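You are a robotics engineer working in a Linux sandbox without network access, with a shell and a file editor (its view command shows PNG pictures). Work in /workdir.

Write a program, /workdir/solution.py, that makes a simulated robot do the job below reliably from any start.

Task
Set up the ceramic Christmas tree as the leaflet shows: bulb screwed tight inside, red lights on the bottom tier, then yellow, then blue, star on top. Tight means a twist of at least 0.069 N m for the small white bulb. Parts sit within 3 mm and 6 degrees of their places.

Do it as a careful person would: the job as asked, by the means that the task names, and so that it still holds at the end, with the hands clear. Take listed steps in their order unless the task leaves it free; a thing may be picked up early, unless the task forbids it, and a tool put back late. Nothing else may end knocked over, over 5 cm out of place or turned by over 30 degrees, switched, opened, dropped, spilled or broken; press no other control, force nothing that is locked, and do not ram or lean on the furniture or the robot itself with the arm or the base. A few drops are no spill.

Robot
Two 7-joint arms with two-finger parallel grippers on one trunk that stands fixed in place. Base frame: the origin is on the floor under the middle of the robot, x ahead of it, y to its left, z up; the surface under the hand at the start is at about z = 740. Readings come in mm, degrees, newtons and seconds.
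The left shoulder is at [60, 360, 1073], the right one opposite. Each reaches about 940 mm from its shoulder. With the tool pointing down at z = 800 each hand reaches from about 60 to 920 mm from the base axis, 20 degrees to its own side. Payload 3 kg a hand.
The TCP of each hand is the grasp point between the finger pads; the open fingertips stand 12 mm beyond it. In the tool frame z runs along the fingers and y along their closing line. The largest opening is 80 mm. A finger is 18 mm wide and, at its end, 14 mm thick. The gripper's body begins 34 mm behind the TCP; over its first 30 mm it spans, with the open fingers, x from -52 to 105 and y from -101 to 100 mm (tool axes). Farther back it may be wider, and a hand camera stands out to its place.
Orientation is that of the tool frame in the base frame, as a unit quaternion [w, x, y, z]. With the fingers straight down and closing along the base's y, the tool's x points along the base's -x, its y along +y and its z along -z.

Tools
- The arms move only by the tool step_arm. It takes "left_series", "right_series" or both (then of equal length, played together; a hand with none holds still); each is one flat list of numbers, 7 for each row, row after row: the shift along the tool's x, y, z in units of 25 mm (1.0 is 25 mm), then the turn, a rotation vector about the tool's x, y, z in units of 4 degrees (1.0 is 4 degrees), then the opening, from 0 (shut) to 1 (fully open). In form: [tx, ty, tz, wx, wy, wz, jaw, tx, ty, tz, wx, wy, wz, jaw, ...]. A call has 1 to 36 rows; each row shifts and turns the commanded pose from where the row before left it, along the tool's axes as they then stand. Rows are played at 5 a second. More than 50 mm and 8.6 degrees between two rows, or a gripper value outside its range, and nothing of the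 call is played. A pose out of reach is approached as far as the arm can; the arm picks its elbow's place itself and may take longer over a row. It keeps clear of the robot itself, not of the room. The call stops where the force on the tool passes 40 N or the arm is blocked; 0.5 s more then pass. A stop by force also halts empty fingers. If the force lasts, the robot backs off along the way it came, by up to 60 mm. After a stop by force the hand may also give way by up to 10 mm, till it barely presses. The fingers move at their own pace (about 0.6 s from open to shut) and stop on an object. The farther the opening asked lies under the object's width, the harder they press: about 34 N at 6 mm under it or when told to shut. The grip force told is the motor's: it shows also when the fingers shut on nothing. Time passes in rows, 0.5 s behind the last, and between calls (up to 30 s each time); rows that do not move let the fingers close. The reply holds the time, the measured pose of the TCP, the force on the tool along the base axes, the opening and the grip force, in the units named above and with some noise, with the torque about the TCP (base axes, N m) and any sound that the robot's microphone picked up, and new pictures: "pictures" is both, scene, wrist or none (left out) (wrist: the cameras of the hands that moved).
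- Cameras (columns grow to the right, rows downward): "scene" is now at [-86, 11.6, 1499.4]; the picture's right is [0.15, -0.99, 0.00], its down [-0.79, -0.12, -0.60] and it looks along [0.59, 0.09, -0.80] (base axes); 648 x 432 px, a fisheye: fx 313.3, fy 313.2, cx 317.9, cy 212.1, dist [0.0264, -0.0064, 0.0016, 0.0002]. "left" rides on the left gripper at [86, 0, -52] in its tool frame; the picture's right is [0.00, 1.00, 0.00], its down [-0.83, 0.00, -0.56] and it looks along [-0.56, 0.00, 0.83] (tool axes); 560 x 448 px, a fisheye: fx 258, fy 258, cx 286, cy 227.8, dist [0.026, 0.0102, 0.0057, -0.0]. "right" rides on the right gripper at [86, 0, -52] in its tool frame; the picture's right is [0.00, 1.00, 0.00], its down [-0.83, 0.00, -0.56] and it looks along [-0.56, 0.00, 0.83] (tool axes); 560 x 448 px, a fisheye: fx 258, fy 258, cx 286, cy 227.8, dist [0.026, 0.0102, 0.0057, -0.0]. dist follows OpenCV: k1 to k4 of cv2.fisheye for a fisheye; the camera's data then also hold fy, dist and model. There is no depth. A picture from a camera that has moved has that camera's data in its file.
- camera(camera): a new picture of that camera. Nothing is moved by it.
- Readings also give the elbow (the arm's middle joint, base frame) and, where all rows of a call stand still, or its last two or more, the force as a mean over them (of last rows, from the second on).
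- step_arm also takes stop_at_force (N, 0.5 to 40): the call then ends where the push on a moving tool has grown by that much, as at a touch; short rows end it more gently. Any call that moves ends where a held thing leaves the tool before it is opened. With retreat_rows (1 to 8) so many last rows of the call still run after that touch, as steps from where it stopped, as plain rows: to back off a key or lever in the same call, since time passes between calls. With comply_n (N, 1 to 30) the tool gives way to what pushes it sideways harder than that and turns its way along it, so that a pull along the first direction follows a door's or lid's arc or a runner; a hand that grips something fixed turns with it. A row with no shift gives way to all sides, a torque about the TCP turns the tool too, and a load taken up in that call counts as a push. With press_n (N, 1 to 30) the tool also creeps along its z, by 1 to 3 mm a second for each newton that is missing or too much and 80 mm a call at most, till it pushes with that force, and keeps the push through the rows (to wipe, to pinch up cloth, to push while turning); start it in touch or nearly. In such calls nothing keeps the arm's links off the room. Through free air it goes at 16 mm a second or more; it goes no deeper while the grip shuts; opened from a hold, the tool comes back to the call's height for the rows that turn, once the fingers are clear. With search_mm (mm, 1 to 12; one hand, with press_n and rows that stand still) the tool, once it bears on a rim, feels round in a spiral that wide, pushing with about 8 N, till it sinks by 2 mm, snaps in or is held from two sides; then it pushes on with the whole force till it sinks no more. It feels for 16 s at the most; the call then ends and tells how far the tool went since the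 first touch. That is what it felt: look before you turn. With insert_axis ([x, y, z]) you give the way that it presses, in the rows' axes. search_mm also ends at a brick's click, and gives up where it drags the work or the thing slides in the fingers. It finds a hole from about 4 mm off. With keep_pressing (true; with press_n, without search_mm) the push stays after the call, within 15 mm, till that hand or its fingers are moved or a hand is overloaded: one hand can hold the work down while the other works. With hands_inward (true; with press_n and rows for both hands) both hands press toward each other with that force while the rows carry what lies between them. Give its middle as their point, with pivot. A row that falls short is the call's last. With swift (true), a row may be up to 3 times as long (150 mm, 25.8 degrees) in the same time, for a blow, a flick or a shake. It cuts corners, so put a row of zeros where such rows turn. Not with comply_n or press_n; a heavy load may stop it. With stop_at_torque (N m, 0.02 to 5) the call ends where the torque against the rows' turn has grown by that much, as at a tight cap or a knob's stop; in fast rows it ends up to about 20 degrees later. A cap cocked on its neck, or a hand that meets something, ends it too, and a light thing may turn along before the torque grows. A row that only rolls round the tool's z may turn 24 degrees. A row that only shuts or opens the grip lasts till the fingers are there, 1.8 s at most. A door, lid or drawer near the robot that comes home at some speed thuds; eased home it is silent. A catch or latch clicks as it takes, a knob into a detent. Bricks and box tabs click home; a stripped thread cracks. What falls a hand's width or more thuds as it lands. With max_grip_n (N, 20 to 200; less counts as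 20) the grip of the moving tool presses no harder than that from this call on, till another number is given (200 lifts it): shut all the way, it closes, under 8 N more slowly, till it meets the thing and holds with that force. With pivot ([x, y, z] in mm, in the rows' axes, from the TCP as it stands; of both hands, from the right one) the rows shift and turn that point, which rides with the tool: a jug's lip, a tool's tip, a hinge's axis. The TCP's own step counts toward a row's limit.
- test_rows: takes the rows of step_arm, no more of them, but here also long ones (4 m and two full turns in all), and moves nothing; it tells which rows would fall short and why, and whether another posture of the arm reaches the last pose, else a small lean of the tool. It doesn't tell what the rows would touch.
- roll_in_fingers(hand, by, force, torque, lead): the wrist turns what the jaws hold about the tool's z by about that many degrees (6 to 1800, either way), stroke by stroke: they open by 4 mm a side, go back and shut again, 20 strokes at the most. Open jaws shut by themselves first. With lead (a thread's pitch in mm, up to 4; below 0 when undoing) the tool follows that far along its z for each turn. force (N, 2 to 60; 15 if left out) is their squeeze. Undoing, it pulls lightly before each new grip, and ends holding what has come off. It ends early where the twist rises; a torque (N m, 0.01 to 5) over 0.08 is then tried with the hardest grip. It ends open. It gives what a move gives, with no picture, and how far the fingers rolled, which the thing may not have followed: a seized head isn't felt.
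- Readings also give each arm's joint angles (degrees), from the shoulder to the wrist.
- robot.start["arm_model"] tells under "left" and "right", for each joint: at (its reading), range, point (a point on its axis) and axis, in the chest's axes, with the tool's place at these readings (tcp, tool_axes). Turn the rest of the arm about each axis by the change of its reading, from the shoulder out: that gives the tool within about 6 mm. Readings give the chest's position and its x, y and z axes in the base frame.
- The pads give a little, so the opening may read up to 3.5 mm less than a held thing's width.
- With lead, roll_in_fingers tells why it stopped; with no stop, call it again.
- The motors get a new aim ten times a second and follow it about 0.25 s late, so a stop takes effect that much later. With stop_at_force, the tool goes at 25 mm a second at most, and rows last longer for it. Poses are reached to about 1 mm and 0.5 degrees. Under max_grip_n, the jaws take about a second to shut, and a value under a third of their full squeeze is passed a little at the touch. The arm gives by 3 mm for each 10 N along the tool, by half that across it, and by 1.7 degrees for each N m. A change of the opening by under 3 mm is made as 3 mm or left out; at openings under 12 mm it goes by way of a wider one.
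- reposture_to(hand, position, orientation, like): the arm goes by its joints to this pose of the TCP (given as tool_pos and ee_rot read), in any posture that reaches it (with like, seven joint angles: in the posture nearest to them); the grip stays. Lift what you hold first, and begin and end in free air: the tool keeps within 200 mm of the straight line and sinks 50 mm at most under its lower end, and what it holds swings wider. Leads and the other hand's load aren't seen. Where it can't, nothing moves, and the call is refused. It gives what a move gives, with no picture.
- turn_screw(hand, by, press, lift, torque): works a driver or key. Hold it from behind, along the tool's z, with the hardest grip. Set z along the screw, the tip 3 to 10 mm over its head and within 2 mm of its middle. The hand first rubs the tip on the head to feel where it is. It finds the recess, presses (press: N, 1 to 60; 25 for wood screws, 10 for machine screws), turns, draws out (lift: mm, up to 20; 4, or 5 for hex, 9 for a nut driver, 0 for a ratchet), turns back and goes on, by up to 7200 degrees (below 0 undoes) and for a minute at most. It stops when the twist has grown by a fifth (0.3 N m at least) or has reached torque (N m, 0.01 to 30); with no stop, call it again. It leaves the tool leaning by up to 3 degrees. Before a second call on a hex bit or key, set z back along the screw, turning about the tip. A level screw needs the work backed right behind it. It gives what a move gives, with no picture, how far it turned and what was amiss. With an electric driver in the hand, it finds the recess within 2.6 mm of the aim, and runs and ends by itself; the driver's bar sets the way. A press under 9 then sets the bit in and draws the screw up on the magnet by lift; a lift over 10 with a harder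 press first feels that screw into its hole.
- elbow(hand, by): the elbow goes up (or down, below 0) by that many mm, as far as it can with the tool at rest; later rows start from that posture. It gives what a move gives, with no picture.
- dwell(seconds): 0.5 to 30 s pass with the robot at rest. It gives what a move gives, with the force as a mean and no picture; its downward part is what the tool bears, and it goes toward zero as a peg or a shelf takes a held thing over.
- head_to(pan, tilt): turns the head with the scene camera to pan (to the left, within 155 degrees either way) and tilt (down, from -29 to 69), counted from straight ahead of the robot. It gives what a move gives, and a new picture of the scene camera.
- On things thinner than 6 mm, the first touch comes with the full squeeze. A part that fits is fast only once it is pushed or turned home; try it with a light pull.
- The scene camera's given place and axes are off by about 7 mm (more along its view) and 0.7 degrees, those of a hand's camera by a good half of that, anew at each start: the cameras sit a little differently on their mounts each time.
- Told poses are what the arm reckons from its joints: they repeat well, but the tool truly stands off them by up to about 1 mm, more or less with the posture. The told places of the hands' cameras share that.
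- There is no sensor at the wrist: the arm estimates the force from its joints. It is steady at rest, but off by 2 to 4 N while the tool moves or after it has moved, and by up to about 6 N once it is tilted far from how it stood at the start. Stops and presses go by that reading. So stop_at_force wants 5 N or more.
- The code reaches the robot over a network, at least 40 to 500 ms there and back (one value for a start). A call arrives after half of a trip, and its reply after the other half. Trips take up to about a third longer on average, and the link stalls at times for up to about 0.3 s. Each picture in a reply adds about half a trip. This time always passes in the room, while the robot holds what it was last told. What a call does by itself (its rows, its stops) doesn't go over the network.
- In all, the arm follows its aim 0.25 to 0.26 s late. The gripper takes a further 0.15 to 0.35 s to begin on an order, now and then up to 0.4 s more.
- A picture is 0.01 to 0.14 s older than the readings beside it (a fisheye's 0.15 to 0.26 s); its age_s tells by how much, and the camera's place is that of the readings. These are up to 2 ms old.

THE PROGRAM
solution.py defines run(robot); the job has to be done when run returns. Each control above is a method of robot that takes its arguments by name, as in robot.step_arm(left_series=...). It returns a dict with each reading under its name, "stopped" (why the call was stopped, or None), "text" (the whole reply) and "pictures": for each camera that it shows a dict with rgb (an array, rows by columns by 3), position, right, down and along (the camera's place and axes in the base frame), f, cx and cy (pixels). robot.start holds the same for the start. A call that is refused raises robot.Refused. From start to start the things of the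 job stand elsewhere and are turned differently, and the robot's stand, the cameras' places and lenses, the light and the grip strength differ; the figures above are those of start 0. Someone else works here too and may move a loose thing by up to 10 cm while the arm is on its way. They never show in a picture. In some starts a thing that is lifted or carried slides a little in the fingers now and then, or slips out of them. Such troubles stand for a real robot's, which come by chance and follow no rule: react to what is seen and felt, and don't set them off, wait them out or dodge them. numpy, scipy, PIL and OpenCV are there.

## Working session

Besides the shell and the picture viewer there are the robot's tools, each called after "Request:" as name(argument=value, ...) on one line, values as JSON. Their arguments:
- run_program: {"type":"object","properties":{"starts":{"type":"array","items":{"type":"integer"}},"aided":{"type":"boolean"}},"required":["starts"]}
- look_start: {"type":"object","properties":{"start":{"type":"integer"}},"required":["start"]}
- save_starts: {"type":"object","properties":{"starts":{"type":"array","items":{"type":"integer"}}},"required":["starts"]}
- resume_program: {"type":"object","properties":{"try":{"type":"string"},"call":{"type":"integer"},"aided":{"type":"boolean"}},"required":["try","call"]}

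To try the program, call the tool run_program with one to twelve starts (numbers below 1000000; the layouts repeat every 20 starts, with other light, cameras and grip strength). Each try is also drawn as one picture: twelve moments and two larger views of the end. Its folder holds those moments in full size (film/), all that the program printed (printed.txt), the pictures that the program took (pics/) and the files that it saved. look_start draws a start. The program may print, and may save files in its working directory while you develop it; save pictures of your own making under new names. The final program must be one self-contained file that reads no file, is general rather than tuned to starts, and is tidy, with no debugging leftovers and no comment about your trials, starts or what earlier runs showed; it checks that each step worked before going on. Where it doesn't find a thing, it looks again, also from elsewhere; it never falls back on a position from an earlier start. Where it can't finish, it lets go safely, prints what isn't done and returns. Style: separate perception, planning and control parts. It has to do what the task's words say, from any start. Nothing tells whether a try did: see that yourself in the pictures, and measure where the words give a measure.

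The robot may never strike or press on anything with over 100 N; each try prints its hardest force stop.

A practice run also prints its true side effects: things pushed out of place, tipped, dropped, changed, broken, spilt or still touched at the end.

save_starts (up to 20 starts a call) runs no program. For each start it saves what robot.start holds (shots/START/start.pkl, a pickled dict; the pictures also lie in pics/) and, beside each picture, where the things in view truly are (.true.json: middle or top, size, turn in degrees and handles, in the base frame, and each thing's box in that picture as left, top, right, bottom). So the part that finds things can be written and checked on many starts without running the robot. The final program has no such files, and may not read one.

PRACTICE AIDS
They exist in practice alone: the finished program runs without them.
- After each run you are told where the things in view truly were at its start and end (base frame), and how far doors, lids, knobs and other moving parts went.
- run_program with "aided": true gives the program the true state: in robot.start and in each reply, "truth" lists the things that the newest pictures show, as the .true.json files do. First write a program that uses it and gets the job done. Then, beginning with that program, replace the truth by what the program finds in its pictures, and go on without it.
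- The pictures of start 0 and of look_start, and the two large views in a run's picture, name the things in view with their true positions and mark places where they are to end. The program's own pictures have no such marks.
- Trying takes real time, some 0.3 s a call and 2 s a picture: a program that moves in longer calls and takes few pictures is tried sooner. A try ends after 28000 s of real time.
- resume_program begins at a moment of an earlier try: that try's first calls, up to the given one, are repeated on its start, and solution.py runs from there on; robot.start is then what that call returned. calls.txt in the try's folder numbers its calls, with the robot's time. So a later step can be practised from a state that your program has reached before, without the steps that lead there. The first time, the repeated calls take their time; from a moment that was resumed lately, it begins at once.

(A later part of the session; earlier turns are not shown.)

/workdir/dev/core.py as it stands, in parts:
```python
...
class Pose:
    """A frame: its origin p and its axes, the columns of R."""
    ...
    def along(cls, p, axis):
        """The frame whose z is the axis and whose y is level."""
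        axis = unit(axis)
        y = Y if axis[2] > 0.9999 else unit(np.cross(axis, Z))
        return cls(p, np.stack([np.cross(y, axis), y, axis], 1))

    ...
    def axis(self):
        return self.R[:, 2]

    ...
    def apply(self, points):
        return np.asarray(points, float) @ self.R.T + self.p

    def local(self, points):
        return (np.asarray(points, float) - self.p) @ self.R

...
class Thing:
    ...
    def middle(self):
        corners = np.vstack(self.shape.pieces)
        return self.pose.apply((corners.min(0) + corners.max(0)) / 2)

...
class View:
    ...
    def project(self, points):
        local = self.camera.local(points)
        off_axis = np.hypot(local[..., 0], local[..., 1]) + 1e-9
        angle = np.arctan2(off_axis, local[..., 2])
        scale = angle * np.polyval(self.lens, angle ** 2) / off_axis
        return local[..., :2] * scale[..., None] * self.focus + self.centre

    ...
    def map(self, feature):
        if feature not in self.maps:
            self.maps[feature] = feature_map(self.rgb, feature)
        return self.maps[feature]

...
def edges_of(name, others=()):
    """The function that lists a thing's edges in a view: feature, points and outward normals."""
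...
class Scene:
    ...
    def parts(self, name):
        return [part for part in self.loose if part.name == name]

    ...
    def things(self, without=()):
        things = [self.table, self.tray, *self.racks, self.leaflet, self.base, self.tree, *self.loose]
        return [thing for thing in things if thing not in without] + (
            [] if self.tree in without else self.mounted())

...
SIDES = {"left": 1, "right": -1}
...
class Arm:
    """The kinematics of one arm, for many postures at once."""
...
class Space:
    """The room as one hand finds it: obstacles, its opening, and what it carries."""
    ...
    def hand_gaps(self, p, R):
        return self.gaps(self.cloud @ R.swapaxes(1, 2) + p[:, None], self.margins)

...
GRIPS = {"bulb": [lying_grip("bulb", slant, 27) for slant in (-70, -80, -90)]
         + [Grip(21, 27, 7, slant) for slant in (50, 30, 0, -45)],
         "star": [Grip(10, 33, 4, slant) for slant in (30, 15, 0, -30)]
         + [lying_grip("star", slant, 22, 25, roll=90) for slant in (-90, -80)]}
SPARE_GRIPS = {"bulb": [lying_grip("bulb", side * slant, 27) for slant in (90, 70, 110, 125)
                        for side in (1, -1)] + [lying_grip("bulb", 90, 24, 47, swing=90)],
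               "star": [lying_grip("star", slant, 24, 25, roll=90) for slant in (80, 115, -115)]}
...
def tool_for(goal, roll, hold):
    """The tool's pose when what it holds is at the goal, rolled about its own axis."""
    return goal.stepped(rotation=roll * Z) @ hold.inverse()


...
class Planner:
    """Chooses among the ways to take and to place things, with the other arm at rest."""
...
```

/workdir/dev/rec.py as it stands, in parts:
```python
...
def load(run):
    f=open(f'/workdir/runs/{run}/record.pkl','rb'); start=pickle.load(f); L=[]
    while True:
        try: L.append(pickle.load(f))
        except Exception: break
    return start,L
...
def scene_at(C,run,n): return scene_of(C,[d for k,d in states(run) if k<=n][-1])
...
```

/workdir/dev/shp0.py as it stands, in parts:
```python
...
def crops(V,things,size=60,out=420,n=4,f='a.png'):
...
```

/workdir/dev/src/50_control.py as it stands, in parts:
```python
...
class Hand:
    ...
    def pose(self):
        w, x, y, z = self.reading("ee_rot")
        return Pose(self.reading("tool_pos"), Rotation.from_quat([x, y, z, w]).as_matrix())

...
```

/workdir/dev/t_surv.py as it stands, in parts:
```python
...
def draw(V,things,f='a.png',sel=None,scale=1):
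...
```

```bash
cd /workdir; cat runs/018_start20/log.txt
```

```text
  99     0 CARRY tree left (492,221,749) (552,-9,782) turn-40
 105   280    refind base d(-0.4,1.0,-0.9) t0.5 q0.97 err(0.5,0.5,-1.7) tt0
 106   283    refind tree d(0.4,0.4,0.4) t0.2 q0.91 err(-1.5,2.5,1.0) tt0
 107   285    refind tree d(0.3,0.3,-0.4) t0.1 q0.86 err(-1.1,2.6,0.6) tt0
 109   289    feel short (0.3,0.3,0.0) dF(-1.0,-0.7,0.1)
 110   290    grasp w34.9 off(-0.2,-0.0,-0.1) a0.1
 113   299    tree in hand (0.2,-0.5,0.9,-0.5,-0.2,0.2) q0.88
 115   303    feel short (0.3,0.1,6.3) dF(2.4,-1.8,1.1)
 117   305    tree in hand (-0.0,-0.3,-0.2,-0.2,-0.0,0.0) q0.88
 119   308    feel short (-0.3,0.2,5.7) dF(-0.9,1.3,0.8)
 122   314    refind tree d(-0.6,0.9,-0.7) t0.1 q0.86 err(0.2,3.1,0.9) tt0
 122   314 TAKE red right g0 (641,-396,758) t4 s-0.3
 128   326    confirm red d(0.2,1.6,-0.9) t1.2 q1.00 err(-0.3,-0.7,-0.4) tt0
 129   328    refind red d(-1.0,0.6,-0.6) t0.3 q0.94 err(-1.0,-0.0,-1.0) tt0
 131   331    feel short (0.2,-0.1,0.0) dF(-1.0,-2.1,0.4)
 132   332    refine red d(0.8,-1.2,0.8) t0.3 q0.86 err(-0.2,-1.2,-0.3) tt0
 133   334    grasp w11.0 off(0.5,0.0,-1.4) a0.0
 135   336  INSERT
 139   344    refind tree d(0.1,-1.7,-1.0) t0.0 q1.00 err(0.1,1.5,-0.1) tt0
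 139   344    still True q1.00 (-1.3,-0.0,1.2,3.0)
 141   347    feel short (-0.4,-1.0,0.7) dF(-1.6,-1.4,-0.3)
 142   348    still True q0.58 (-0.1,-0.2,-0.2,2.0)
 146   354    accepted 1 q0.97
 146   354 TAKE red right g1 (716,-136,766) t4 s-0.9
 150   364    confirm red d(-0.7,-0.2,-0.6) t4.4 q1.00 err(-1.6,-1.6,-0.4) tt0
 151   366    refind red d(0.5,0.0,-1.0) t0.2 q0.95 err(0.1,-1.6,-1.3) tt0
 153   369    feel short (0.1,-0.5,-1.3) dF(-0.2,-1.0,-0.4)
 154   370    refine red d(-1.0,0.4,0.8) t0.4 q0.97 err(-0.9,-1.2,-0.6) tt0
 155   372    grasp w10.9 off(0.7,0.0,-1.9) a0.1
 157   375  INSERT
 162   384    refind tree d(0.4,-0.9,-0.2) t0.2 q1.00 err(0.4,0.8,-0.3) tt0
 162   384    still False q0.94 (-2.9,-0.1,1.4,6.0)
 162   384  STATION
 176   413    hold change (0.9,0.1,0.0,0.0,-1.0,-0.0) q0.86
 179   420    refind tree d(-0.4,-0.2,-0.0) t0.3 q1.00 err(-0.2,0.6,-0.4) tt0
 181   424    feel short (0.4,0.1,0.1) dF(1.8,-0.6,-1.2)
 182   425    still True q0.62 (-0.4,-0.1,0.5,0.3)
 186   431    accepted 0 q1.00
 186   431 TAKE red right g1 (664,-103,766) t3 s-0.3
 191   439    confirm red d(-0.0,-0.0,-0.7) t0.8 q1.00 err(0.0,-1.0,-0.3) tt0
 192   441    refind red d(-0.5,-0.1,-0.7) t0.1 q1.00 err(-0.7,-1.0,-1.0) tt0
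 194   444    feel short (-0.1,-0.1,-0.6) dF(2.1,-1.6,4.2)
 195   445    refine red d(0.3,0.0,0.4) t0.2 q0.99 err(-0.4,-1.0,-0.5) tt0
 196   447    grasp w11.0 off(-0.1,0.0,-0.9) a0.3
 198   450  INSERT
 201   454    refind tree d(-0.4,1.9,0.6) t0.3 q1.00 err(-0.3,2.7,0.2) tt0
 201   454    still True q1.00 (-1.4,-0.1,0.7,4.5)
 203   458    feel short (-0.4,0.6,-0.4) dF(0.1,-0.2,0.6)
 204   459    still True q0.56 (2.0,-0.2,-1.5,2.1)
 208   465    accepted 2 q1.00
 208   465 TAKE red left g0 (475,-183,767) t2 s-1.4
 216   482    confirm red d(1.8,-0.4,-0.3) t3.3 q1.00 err(0.0,-0.3,0.8) tt0
 217   484    refind red d(-0.1,-0.2,-0.5) t0.1 q1.00 err(0.9,-0.5,0.3) tt0
 219   487    feel short (0.4,0.6,-0.0) dF(-1.5,2.6,1.4)
 220   488    refine red d(0.5,-0.2,-0.2) t0.2 q0.99 err(1.4,-0.7,0.1) tt0
 221   490    grasp w11.0 off(-0.2,-0.0,0.4) a0.2
 223   492  INSERT
 229   504    refind tree d(1.4,0.8,1.0) t0.5 q0.75 err(-0.4,2.6,1.2) tt0
 229   504    still True q0.95 (-1.6,0.0,0.7,3.4)
 231   507    feel short (0.2,-1.1,0.3) dF(0.3,-2.0,0.4)
 232   508    still False q0.58 (1.1,0.1,-1.6,1.9)
 234   512  STATION
 248   540    hold change (-0.7,-0.1,-0.2,-0.1,-0.4,0.0) q0.96
 251   547    refind tree d(-1.2,1.6,0.8) t0.5 q1.00 err(-0.8,4.2,2.0) tt0
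 253   550    feel short (0.2,-0.6,-0.2) dF(-0.9,0.4,-1.1)
 254   551    still True q0.60 (1.7,0.1,0.1,1.1)
 258   558    accepted 3 q1.00
 258   558 TAKE red right g7 (433,-303,759) t2 s-0.7
 264   568    confirm red d(0.6,1.8,-0.3) t2.2 q1.00 err(-0.9,0.1,1.2) tt0
 265   570    refind red d(0.2,-1.4,1.7) t0.1 q1.02 err(-0.8,-0.7,2.9) tt0
 267   573    feel short (-0.1,-0.2,-0.2) dF(-1.3,2.5,2.3)
 268   574    refine red d(0.1,0.2,-0.6) t0.2 q1.00 err(-0.8,-0.6,2.3) tt0
 269   576    grasp w10.8 off(-0.2,0.0,0.7) a0.2
 271   578  INSERT
 277   589    refind tree d(0.5,-2.0,-1.6) t0.7 q0.92 err(-0.7,0.4,0.4) tt0
 277   589    still True q1.00 (-1.5,-0.1,-1.2,4.0)
 279   593    feel short (-0.1,-0.0,0.8) dF(-1.7,-0.1,1.7)
 280   594    still False q0.93 (-2.4,-0.2,-2.6,8.3)
 282   597  STATION
 300   631    hold change (0.9,0.1,-3.0,-0.1,-4.3,0.0) q0.73
 305   640    refind tree d(-0.1,-0.6,-0.3) t0.5 q0.92 err(-0.5,0.3,0.1) tt0
 307   644    feel short (-0.2,0.1,-1.1) dF(1.1,0.1,0.7)
 308   645    still True q1.00 (-1.3,-0.2,-2.4,5.8)
 312   651    accepted 4 q1.00
 312   651 TAKE yellow right g0 (497,-397,756) t4 s-0.4
 317   659    confirm yellow d(0.6,1.3,-0.7) t1.8 q0.85 err(-0.6,-0.5,-1.5) tt0
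 318   661    refind yellow d(-0.5,0.9,0.5) t0.3 q0.90 err(-0.8,-0.0,-1.0) tt0
 320   665    feel short (0.8,0.3,0.6) dF(0.3,3.1,-1.7)
 321   666    refine yellow d(0.3,-1.5,0.9) t0.4 q0.89 err(-0.6,-1.5,-0.1) tt0
 322   667    grasp w11.0 off(0.8,-0.0,-0.9) a0.4
 324   670  INSERT
 327   675    refind tree d(1.0,-0.3,0.2) t0.6 q1.00 err(0.3,-0.2,0.3) tt0
 327   675    still True q0.81 (-0.6,0.2,2.4,1.7)
 329   679    feel short (0.6,0.7,0.3) dF(-2.2,0.0,-1.6)
 330   680    still False q0.47 (-0.2,0.4,1.6,1.4)
 332   683  STATION
 347   713    hold change (0.8,0.0,-1.1,0.0,-0.3,0.0) q0.73
 350   719    refind tree d(0.1,0.1,-0.0) t0.6 q1.00 err(0.4,1.0,0.3) tt0
 352   722    feel short (-0.1,-0.2,0.7) dF(1.3,1.8,-1.4)
 353   724    still False q0.42 (-0.4,0.3,0.5,1.9)
 355   727  STATION
 369   756    hold change (0.4,0.0,0.0,0.1,-0.3,0.0) q0.68
 373   763    refind tree d(0.2,0.1,-0.2) t0.6 q1.00 err(0.7,0.9,0.1) tt0
 375   766    feel short (0.1,-0.1,-0.3) dF(3.2,0.0,-0.2)
 376   767    still False q0.45 (-0.1,0.5,1.5,1.4)
 378   771  STATION
 392   800    hold change (0.9,0.0,-1.5,0.1,-0.1,0.0) q0.73
 396   807    refind tree d(-0.1,-0.6,0.2) t0.4 q1.00 err(0.8,0.6,0.3) tt0
 398   810    feel short (-0.2,0.1,-0.1) dF(0.7,-0.1,-1.2)
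 399   812    still False q0.41 (-0.3,0.4,0.3,1.7)
 401   815  STATION
 416   846    hold change (1.2,-0.0,-0.1,-0.0,-1.0,-0.0) q0.72
 416   846 !! the yellow part doesn't go in q0.57
 418   853 SURVEY
 441   890    tray (589.1,28.5,749.8) tree (550.8,-7.5,782.3) base (550.7,-7.5,748.3) loose 7 filled 5
 441   890  INSERT
 442   901    stopped: stopped (right hand): the held thing left the tool; the commanded pose is now the measured one
 442   901 !! the yellow part slipped out of the fingers q0.74
 443   902 SURVEY
 467   942    tray (589.1,28.5,749.8) tree (551.0,-7.5,782.1) base (551.0,-7.5,748.1) loose 8 filled 5
 467   942 TAKE yellow left g0 (551,-321,765) t0 s-2.1
 472   963    confirm yellow d(4.6,1.2,-0.1) t3.6 q0.91 err(2.4,-0.5,-1.0) tt0
 473   965    refind yellow d(2.3,0.1,3.3) t17.7 q0.78 err(0.6,-0.7,1.5) tt0
 474   967 TAKE yellow right g0 (553,-321,767) t18 s-1.1
 481   984    confirm yellow d(-2.3,-0.4,-0.1) t16.5 q0.79 err(-1.4,-0.9,1.4) tt0
 482   986    refind yellow d(-6.7,-2.1,-3.8) t0.1 q0.81 err(-3.3,-2.4,-1.7) tt0
 483   987 TAKE yellow left g7 (494,-134,767) t0 s-2.9
 490  1003    confirm yellow d(2.3,1.3,0.0) t3.2 q0.90 err(1.3,0.0,0.7) tt0
 491  1005    refind yellow d(-2.1,-0.2,2.3) t0.1 q0.93 err(0.2,-0.1,3.0) tt0
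 493  1008    feel short (-0.5,-0.4,-0.0) dF(0.4,1.0,1.2)
 494  1009    refine yellow d(-0.3,0.1,2.3) t0.2 q0.88 err(-0.2,0.1,5.2) tt0
 495  1010    grasp w10.7 off(1.6,0.0,-1.5) a0.5
 497  1013  INSERT
 502  1023    refind tree d(0.7,0.4,1.1) t0.5 q0.86 err(0.8,2.7,0.7) tt0
 502  1023    still False q0.96 (-1.8,0.2,0.9,4.4)
 502  1023  STATION
 519  1055    hold change (0.9,-0.1,-4.7,-0.2,-3.1,-0.0) q0.82
 523  1066    refind tree d(0.2,-0.6,0.3) t0.7 q0.86 err(0.9,2.5,1.0) tt0
 525  1069    feel short (0.2,0.2,-0.7) dF(2.2,0.7,0.6)
 526  1070    still True q0.93 (0.1,0.3,0.5,1.5)
 530  1077    accepted 5 q1.00
 530  1077 TAKE yellow left g0 (549,-322,764) t0 s-2.0
 535  1085    confirm yellow d(6.9,2.0,0.4) t3.4 q0.94 err(2.7,-0.7,-1.3) tt0
 536  1087    refind yellow d(-25.0,-0.3,20.6) t80.1 q0.77 err(-4.6,-0.7,5.3) tt0
 537  1088 TAKE yellow right g4 (547,-321,771) t80 s-1.8
 544  1103    confirm yellow d(1.2,0.7,-0.2) t80.2 q0.79 err(-3.4,-0.3,5.0) tt0
 545  1105    refind yellow d(14.6,-0.8,-22.3) t0.1 q0.76 err(-5.5,-0.8,-3.2) tt0
 546  1107 TAKE yellow left g0 (546,-321,763) t0 s-1.4
 553  1124    confirm yellow d(9.9,0.7,1.1) t3.0 q0.94 err(3.5,-0.6,-2.0) tt0
 554  1126    refind yellow d(-3.4,-0.6,2.3) t0.3 q0.80 err(0.9,-0.8,0.3) tt0
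 556  1129    feel short (0.3,0.4,-0.0) dF(-0.9,-0.5,0.1)
 557  1130    refine yellow d(-0.7,0.2,0.5) t0.5 q0.74 err(0.2,-0.6,0.8) tt0
 558  1132    grasp w11.0 off(0.7,0.0,-0.9) a0.1
 560  1134  INSERT
 564  1141    refind tree d(-1.1,-0.5,-0.4) t0.7 q0.80 err(0.4,1.7,0.6) tt0
 564  1141    still False q0.87 (-2.1,-0.0,2.2,0.4)
 564  1141  STATION
 579  1171    hold change (0.3,-0.0,-0.4,-0.1,-0.7,0.0) q0.87
 583  1183    refind tree d(0.4,0.4,-0.0) t0.6 q0.80 err(0.6,2.1,0.6) tt0
 585  1186    feel short (-0.6,0.2,0.1) dF(2.7,-0.3,0.3)
 586  1187    still True q0.51 (-1.8,-0.2,1.8,1.9)
 590  1194    accepted 7 q0.90
 590  1194 TAKE yellow right g0 (382,-211,757) t0 s-0.4
 598  1209    confirm yellow d(-0.7,2.2,-0.7) t2.7 q1.00 err(-1.3,0.6,-1.0) tt0
 599  1210    refind yellow d(0.3,-0.9,0.3) t0.3 q0.95 err(-1.5,0.2,-0.6) tt0
 601  1214    feel short (0.5,-0.3,-0.7) dF(-0.3,1.3,-0.3)
 602  1215    refine yellow d(0.0,-0.1,0.2) t0.4 q0.98 err(-1.5,0.1,-0.4) tt0
 603  1216    grasp w11.1 off(-0.9,-0.0,-0.4) a0.3
 605  1219  INSERT
 608  1224    refind tree d(-0.5,-2.4,0.2) t0.4 q1.00 err(1.0,-0.6,0.8) tt0
 608  1224    still True q0.80 (0.3,0.4,0.3,1.0)
 610  1228    feel short (-0.4,0.1,5.0) dF(-0.4,-0.3,0.2)
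 612  1231  STATION
 626  1260    hold change (1.1,-0.0,0.4,0.1,-5.9,0.0) q0.70
 629  1266    refind tree d(1.0,0.1,0.5) t0.3 q1.00 err(1.1,0.3,1.2) tt0
 631  1270    feel short (-0.1,0.0,-0.1) dF(-0.5,1.5,-0.3)
 632  1271    still True q0.55 (-0.6,0.1,0.9,1.5)
 636  1277    accepted 8 q0.93
 636  1277 !! no hand can take a yellow part q0.93
```

```bash
cd /workdir/dev; cat > sh.py <<'EOF'
from shp0 import *
def tip(V,half=70,out=380,n=4,f='a.png',pt=(0,0,8),draw=None):
    I=[]
    for j,v in enumerate(V):
        c=v.project(v.tool.apply(pt)); k=out/2/half
        A=np.array([[k,0,out/2-k*c[0]],[0,k,out/2-k*c[1]]]); im=cv2.warpAffine(v.rgb,A,(out,out),flags=cv2.INTER_CUBIC)
        if draw is not None:
            for u in draw(j,v)@A[:,:2].T+A[:,2]: cv2.circle(im,tuple(np.int32(np.round(u))),1,(0,255,255),-1)
        im=im[::-1,::-1].copy(); cv2.putText(im,str(v.call),(5,25),0,.8,(255,0,255),2); I.append(im)
    while len(I)%n: I.append(I[0]*0)
    cv2.imwrite(f,np.vstack([np.hstack(I[k:k+n]) for k in range(0,len(I),n)])[...,::-1])
def outline(v,name,pose): return np.vstack([v.project(p) for _,p,_ in edges_of(name)(v,pose)])
EOF
cat > e1.py <<'EOF'
from sh import *
run='018_start20'; st,L=load(run)
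V=at(C,run,(132,138,139,142, 154,162,182,204, 321,326,327,330, 350,353,376,399, 420,425,430,438),L,99)
print([(v.call,v.side) for v in V])
tip(V,60)
EOF
python3 e1.py
```

```text
[(132, 'right'), (138, 'right'), (139, 'right'), (142, 'right'), (154, 'right'), (162, 'right'), (182, 'right'), (204, 'right'), (321, 'right'), (326, 'right'), (327, 'right'), (330, 'right'), (350, 'right'), (353, 'right'), (376, 'right'), (399, 'right')]
```

View /workdir/dev/a.png

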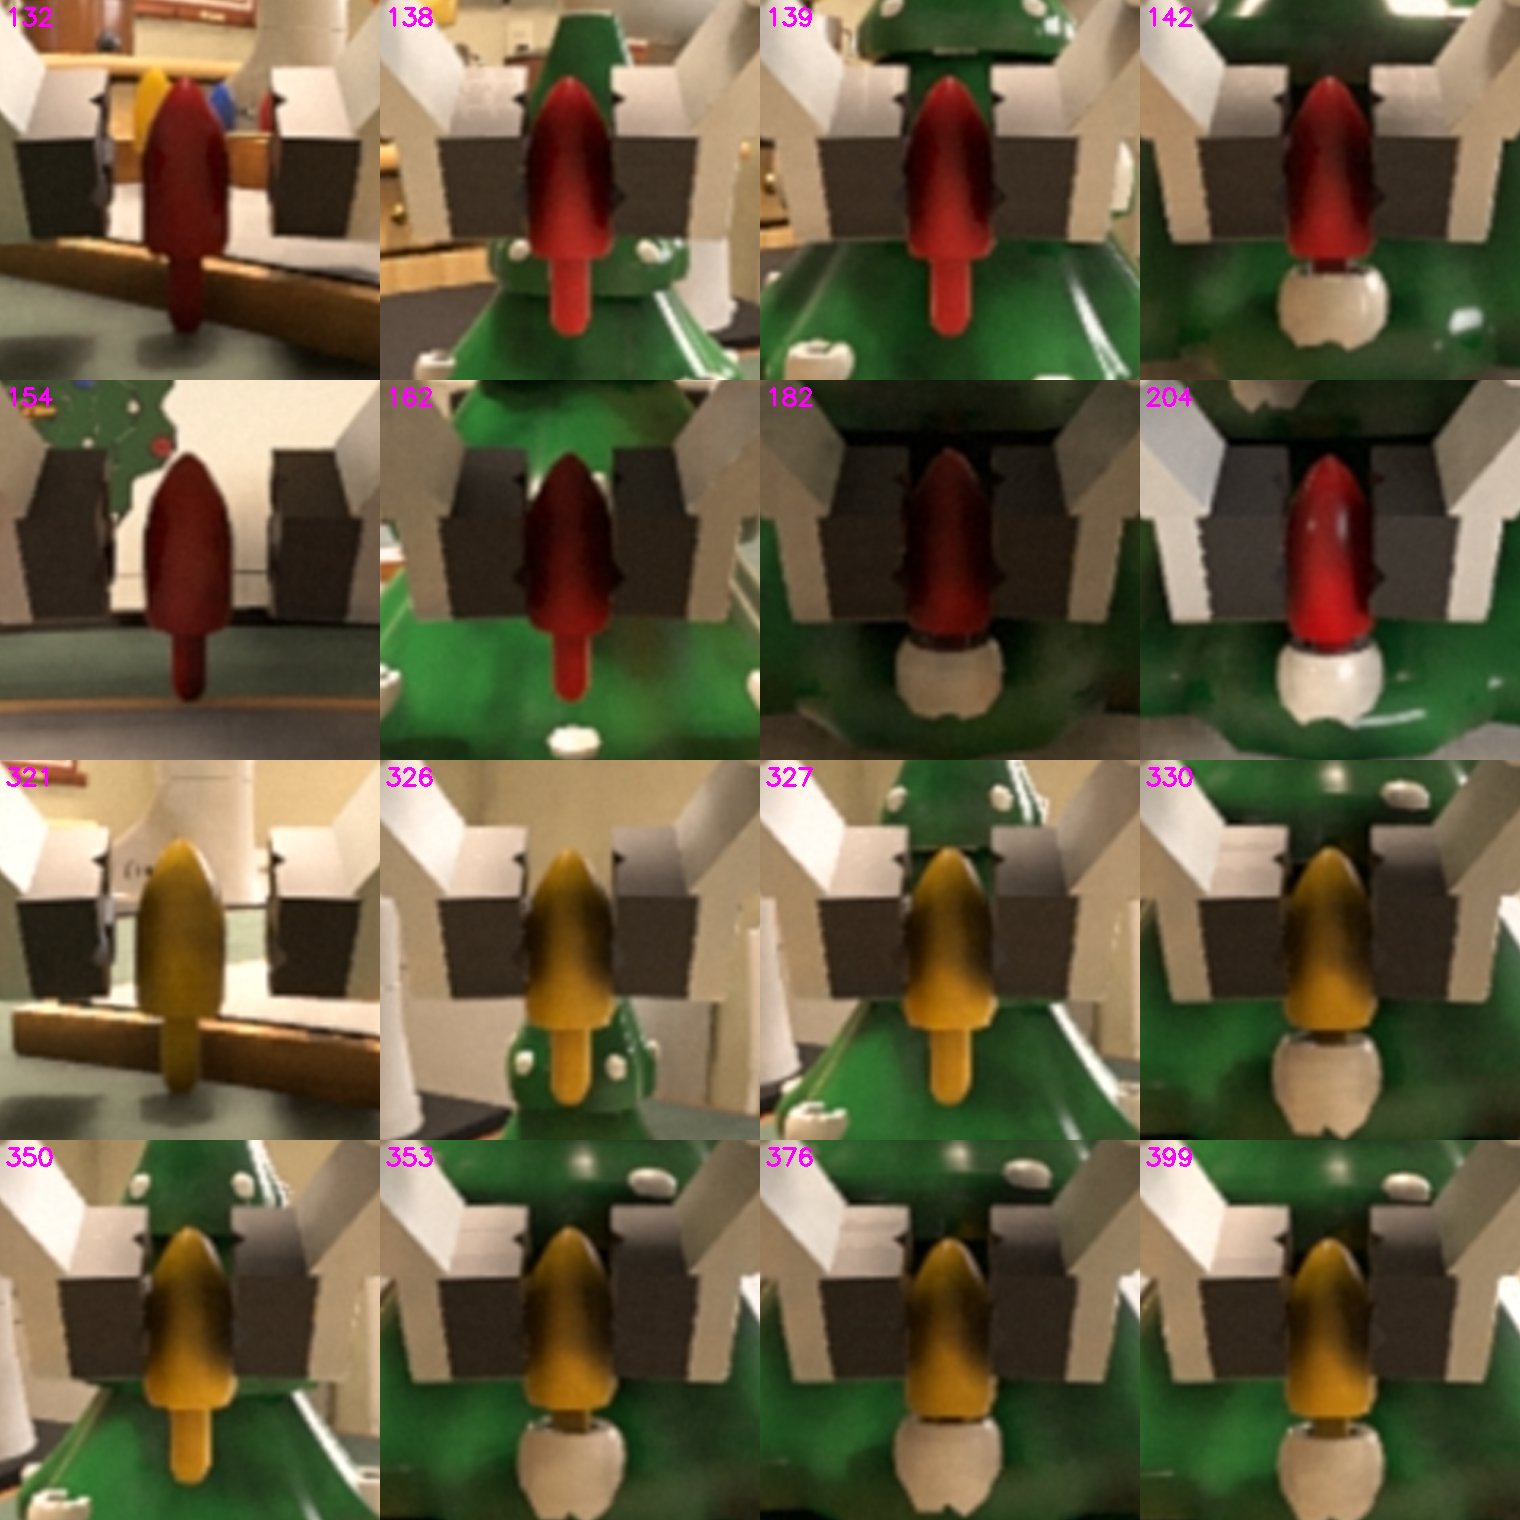

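```bash
cd /workdir/dev; cat > e1.py <<'EOF'
from sh import *
run='018_start20'; st,L=load(run)
V=at(C,run,(472,473,481,482,535,536,544,545,490,491,494,557),L,99)
I=[]
for v in V:
    P=np.array((552,-320,766.)) if v.call not in(490,491,494) else np.array((494,-133,766.))
    c=v.project(P); half=40*258/np.linalg.norm(v.camera.p-P); out=260;k=out/2/half
    A=np.array([[k,0,out/2-k*c[0]],[0,k,out/2-k*c[1]]]); W=lambda a:cv2.warpAffine(a,A,(out,out),flags=cv2.INTER_CUBIC)[::-1,::-1]
    g=np.uint8(v.map('gold')*255)[...,None].repeat(3,2)
    r,gr,b=v.map('colour').transpose(2,0,1); y=np.uint8(np.clip((gr-b-(r-gr))*160,0,255))[...,None].repeat(3,2)
    I.append(np.hstack([W(v.rgb),W(g),W(y)]))
cv2.imwrite('a.png',np.vstack([np.hstack(I[k:k+2]) for k in range(0,12,2)])[...,::-1])
EOF
python3 e1.py
```

```text
(no output)
```

View /workdir/dev/a.png

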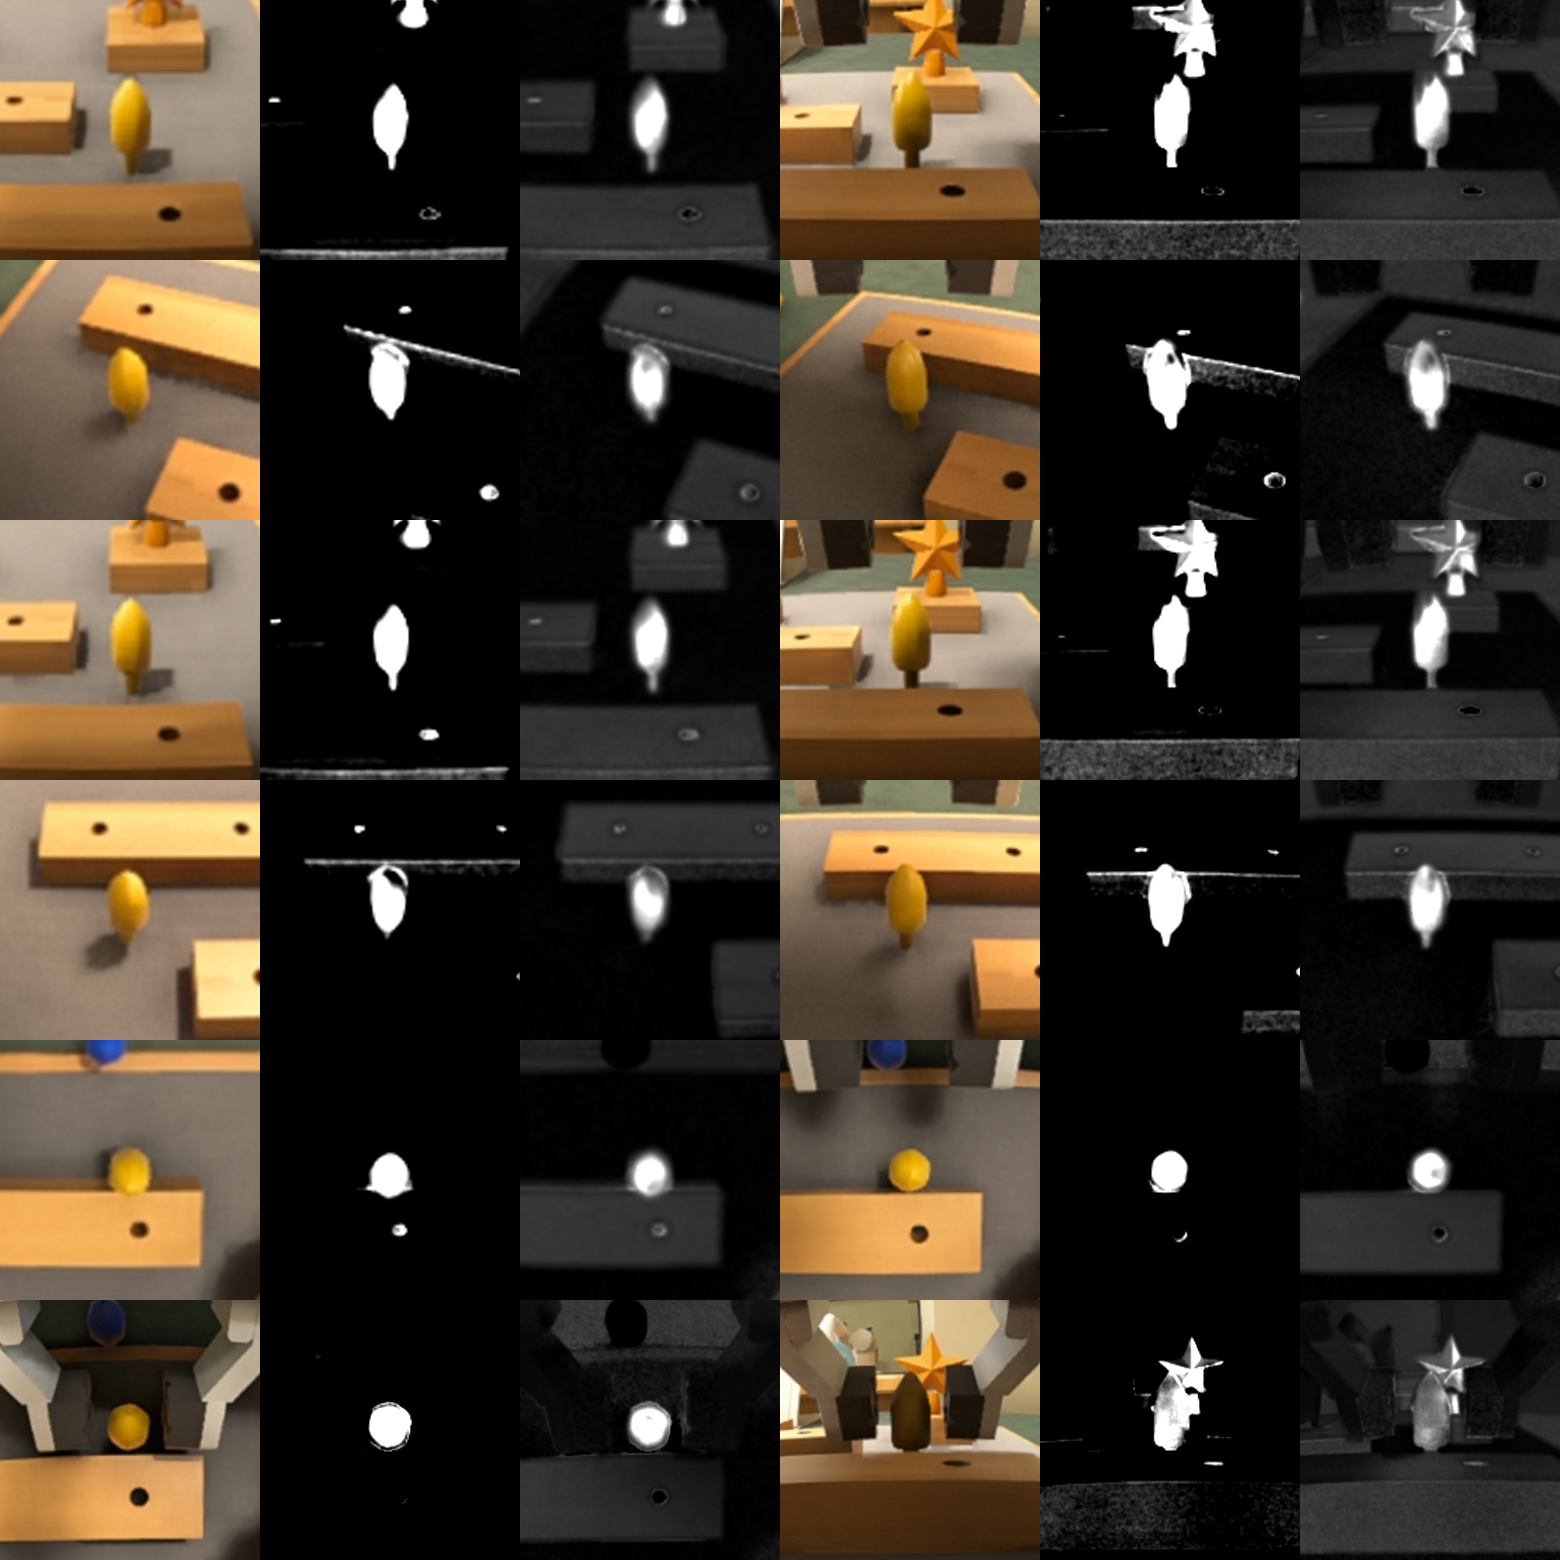

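```bash
cd /workdir/dev; cat > e1.py <<'EOF'
from sh import *
run='018_start20'; st,L=load(run)
V=[v for v in at(C,run,[k for k in range(326,443) if L[k-100][2]['pictures']],L,99) if v.side=='right']
print([(v.call,round(v.reply['time']),v.opening,v.reply['right_finger_force']) for v in V])
tip(V[::2][:10]+V[-5:],50,300,5)
for k in range(438,444): r=L[k-100][2]; print(k,L[k-100][0],r['time'],r['right_grip_width'],r['right_finger_force'],r['right_tool_pos'],r.get('sound'))
print(L[442-100][2]['text'][-400:])
EOF
python3 e1.py
```

```text
[(326, 673, 11.0, 18.3), (327, 675, 11.0, 18.1), (330, 680, 11.0, 18.0), (337, 692, 11.0, 17.8), (344, 708, 11.0, 17.2), (349, 717, 11.0, 18.2), (350, 719, 11.0, 18.6), (353, 724, 11.0, 17.7), (359, 735, 11.0, 17.6), (366, 751, 11.0, 18.1), (372, 761, 10.7, 20.3), (373, 763, 10.7, 19.9), (376, 767, 10.7, 20.2), (382, 779, 10.7, 20.3), (389, 794, 10.7, 21.0), (395, 805, 10.7, 20.1), (396, 807, 10.7, 20.0), (399, 812, 10.7, 20.6), (406, 825, 10.7, 19.9), (413, 842, 10.7, 20.3), (432, 876, 10.7, 20.6), (435, 881, 10.7, 20.0), (437, 883, 10.7, 20.4), (440, 888, 10.7, 20.1)]
438 reposture_to 885.2 10.7 19.8 [579.2, -105.8, 1074.8] None
439 reposture_to 886.9 10.7 20.4 [467.4, -120.0, 1061.0] None
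440 step_arm 888.0 10.7 20.1 [467.9, -120.0, 1060.9] None
441 reposture_to 890.3 10.7 20.8 [330.3, -520.0, 1150.0] None
442 reposture_to 901.2 0.0 10.6 [382.2, -493.7, 1148.7] None
443 reposture_to 902.3 0.0 10.3 [330.0, -519.9, 1149.8] None
grip_width: 0.0
right_finger_force: 10.6
right_joint angles: [-14.2, -39.2, -7.6, 143.0, -3.3, 76.0, -33.7]
right_elbow: [-73.9, -336.9, 1370.1]
chest position: [2.7, 0.5, 1072.9]
chest axes: [[1.0, 0.0003, -0.0025], [-0.0003, 1.0, -0.0005], [0.0025, 0.0005, 1.0]]
head pan, tilt: [-4.9, 53.0]
heard: thud
stopped (right hand): the held thing left the tool; the commanded pose is now the measured one
```

View /workdir/dev/a.png

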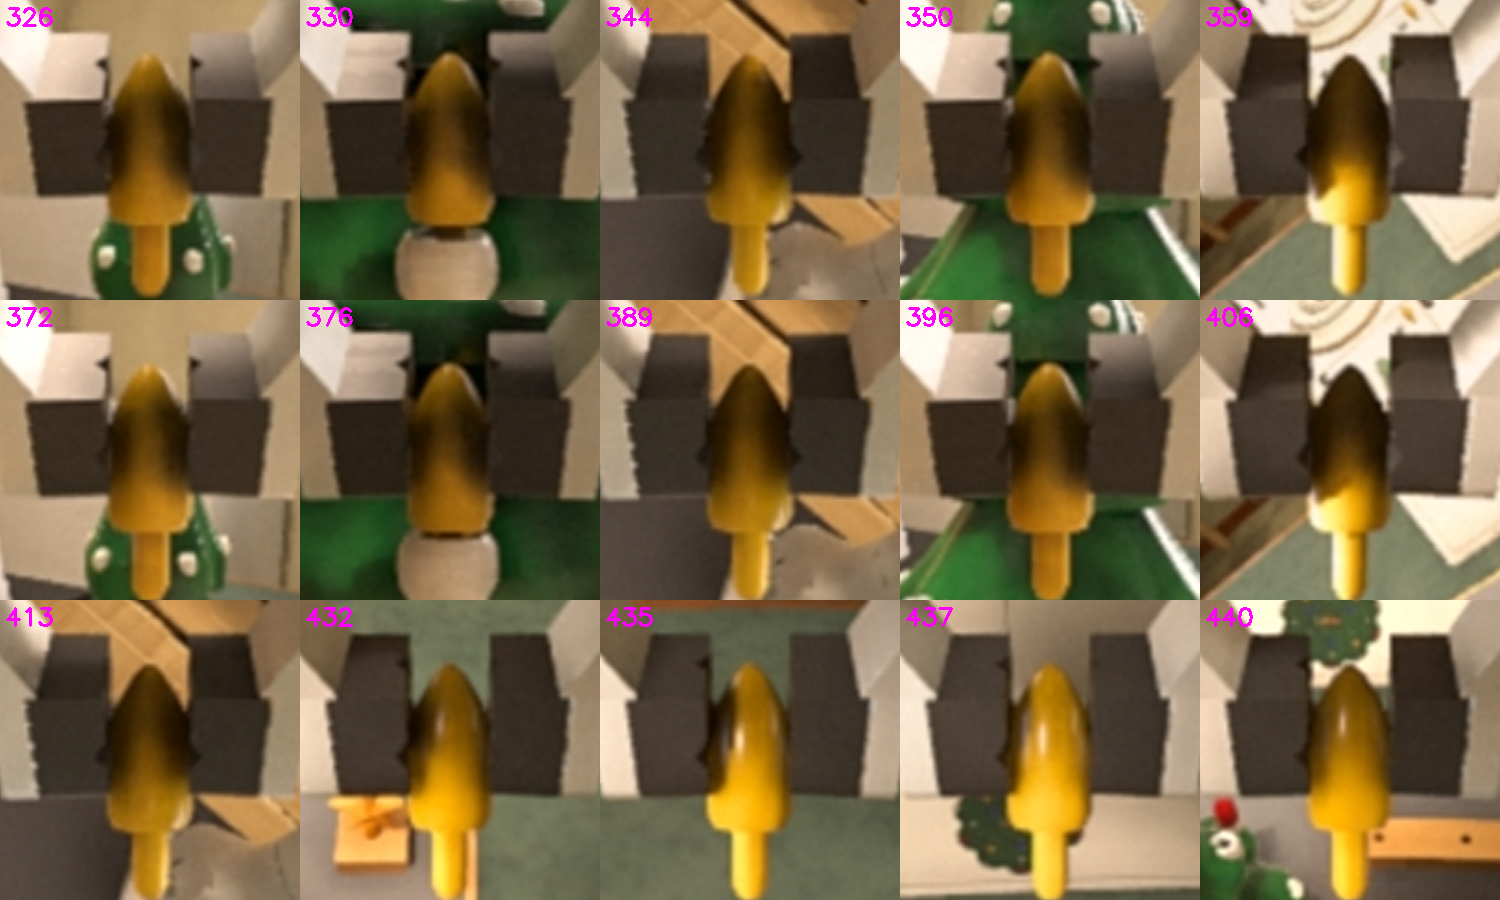

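```bash
cd /workdir/dev; cat d4.py | head -30; cat > e1.py <<'EOF'
from sh import *
run='018_start20'; st,L=load(run); st0,_=load('017_start20')
S=scene_at(C,run,636)
arms={s:Arm(st0,s) for s in SIDES}
for p in S.loose: print(p.name,p.middle.round(1),p.pose.axis.round(2),S.tray.pose.local(p.middle).round(1))
p=S.parts('yellow')[0]; P=Planner(arms,S)
for g in GRIPS['yellow']+SPARE_GRIPS['yellow']:
    frame=Pose.along(p.pose.p,p.pose.axis); sp=Space(arms['right'],S.things([p]),g.opening); out=[]
    for roll in range(0,360,15):
        t=tool_for(frame,roll,g.pose)
        if t.axis[2]<-.65: out.append((roll,sp.hand_gaps(t.p[None],t.R[None]).ravel().round(1).tolist()))
    print(out)
V=at(C,run,[k for k in range(444,467) if L[k-100][2]['pictures']],L,99)
crops([v for v in V if v.side=='right'],p,50)
EOF
python3 e1.py
```

```text
from synth import *
def why(S,part,grip,side,rolls=range(0,360,15)):
    P=Planner(ARMS,S); goal=Pose.along(part.pose.p,part.pose.axis); out=[]
    for roll in rolls:
        tool=tool_for(goal,roll,grip.pose)
        if tool.axis[2]>-0.65: continue
        r=pick_route(tool); p=np.array([x.p for x in r]); R=np.array([x.R for x in r]); worst=(99,''); arm=ARMS[side]
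        for t in S.things([part]):
            s2=Space(arm,[t],grip.opening); g=s2.hand_gaps(p,R).min(0); k=g.argmin()
            v=g[k]+(1.2 if t.floor else 0)
            if v<worst[0]: worst=(v,t.name[:4]+str(k))
        q,c=arm.solve(p,R); w2=min((Space(arm,[t],20).arm_gap(q).min(),t.name[:4]) for t in S.things())
        out.append('%s%+.1f/%.0f/%s%+.0f'%(worst[1],worst[0],c[[0,-1]].max(),w2[1],w2[0]))
    return side[0]+' '+' '.join(out)
if __name__=='__main__':
  for s in map(int,sys.argv[1:]):
    S=scene(s); S.tree.pose.p=S.base.pose.p+34*Z
    for b in S.loose:
        if b.name in COLOURS and b.pose.tilt>45 and S.tray.pose.local(b.middle)[0]>100:
            print(s,b.middle.round(),heading_of(b.pose.axis).round(),S.tray.pose.local(b.middle).round())
            print(' | '.join('%d: '%k+why(S,b,g,'right',(0,180)) for k,g in enumerate(GRIPS[b.name]+SPARE_GRIPS[b.name]) if k>3))
star [ 640.2 -331.3  773.3] [-0.01 -0.    1.  ] [  51.2 -359.8   23.5]
yellow [ 478.4 -441.   742.6] [0.88 0.46 0.14] [-110.6 -469.5   -7.2]
blue [700.1 -49.  765.9] [-0. -0.  1.] [111.  -77.4  16.1]
blue [ 485.8 -227.6  767.8] [-0. -0.  1.] [-103.2 -256.2   18. ]
blue [ 454.4 -140.7  758.2] [-0. -0.  1.] [-134.7 -169.2    8.4]
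[]
[]
[]
[]
[(0, [29.7, -1.7]), (15, [30.0, -7.9]), (30, [30.0, -17.9]), (45, [30.0, -43.9]), (315, [3.6, -43.9]), (330, [7.7, -17.9]), (345, [14.9, -7.9])]
[(0, [30.0, -1.6]), (15, [30.0, -7.8]), (30, [30.0, -15.2]), (45, [30.0, -42.5]), (315, [13.7, -42.5]), (330, [17.3, -15.2]), (345, [25.6, -7.8])]
[(0, [30.0, -4.0]), (15, [30.0, -10.2]), (30, [30.0, -19.7]), (45, [30.0, -46.9]), (315, [15.1, -46.9]), (330, [27.9, -19.7]), (345, [30.0, -10.2])]
[(0, [2.5, -19.2]), (15, [20.7, -22.3]), (30, [27.9, -33.4]), (330, [-9.9, -33.4]), (345, [-7.5, -22.3])]
[(135, [13.0, -42.7]), (150, [18.3, -15.3]), (165, [26.4, -8.0]), (180, [30.0, -1.8]), (195, [30.0, -8.0]), (210, [30.0, -15.3]), (225, [30.0, -42.7])]
[(135, [5.5, -44.2]), (150, [9.8, -18.2]), (165, [16.3, -8.2]), (180, [30.0, -2.0]), (195, [30.0, -8.2]), (210, [30.0, -18.2]), (225, [30.0, -44.2])]
[(135, [-10.8, -49.2]), (150, [-5.5, -24.5]), (165, [0.4, -8.5]), (180, [17.3, -2.3]), (195, [30.0, -8.4]), (210, [30.0, -24.5]), (225, [30.0, -49.2])]
[(135, [21.4, -49.8]), (150, [30.0, -23.1]), (165, [30.0, -9.9]), (180, [30.0, -3.8]), (195, [30.0, -9.9]), (210, [30.0, -23.1]), (225, [30.0, -49.8])]
[(150, [30.0, -27.5]), (165, [30.0, -9.7]), (180, [30.0, -3.5]), (195, [30.0, -9.7]), (210, [30.0, -27.5])]
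[(150, [30.0, -32.9]), (165, [30.0, -22.0]), (180, [30.0, -17.9]), (195, [30.0, -22.0]), (210, [30.0, -32.9])]
[(0, [30.0, -3.8]), (15, [30.0, -9.9]), (30, [30.0, -23.1]), (45, [30.0, -49.8]), (315, [21.8, -49.8]), (330, [30.0, -23.1]), (345, [30.0, -9.9])]
[(0, [30.0, -3.5]), (15, [30.0, -9.7]), (30, [30.0, -27.5]), (330, [30.0, -27.5]), (345, [30.0, -9.7])]
[(0, [30.0, -3.3]), (15, [30.0, -9.5]), (30, [30.0, -32.9]), (330, [30.0, -32.9]), (345, [30.0, -9.5])]
[(0, [30.0, -3.2])]
[]
[]
[(135, [2.8, -13.0]), (150, [18.8, -12.0]), (165, [30.0, -10.3]), (180, [30.0, -8.2]), (195, [30.0, -10.3]), (210, [30.0, -12.0]), (225, [30.0, -36.7])]
```

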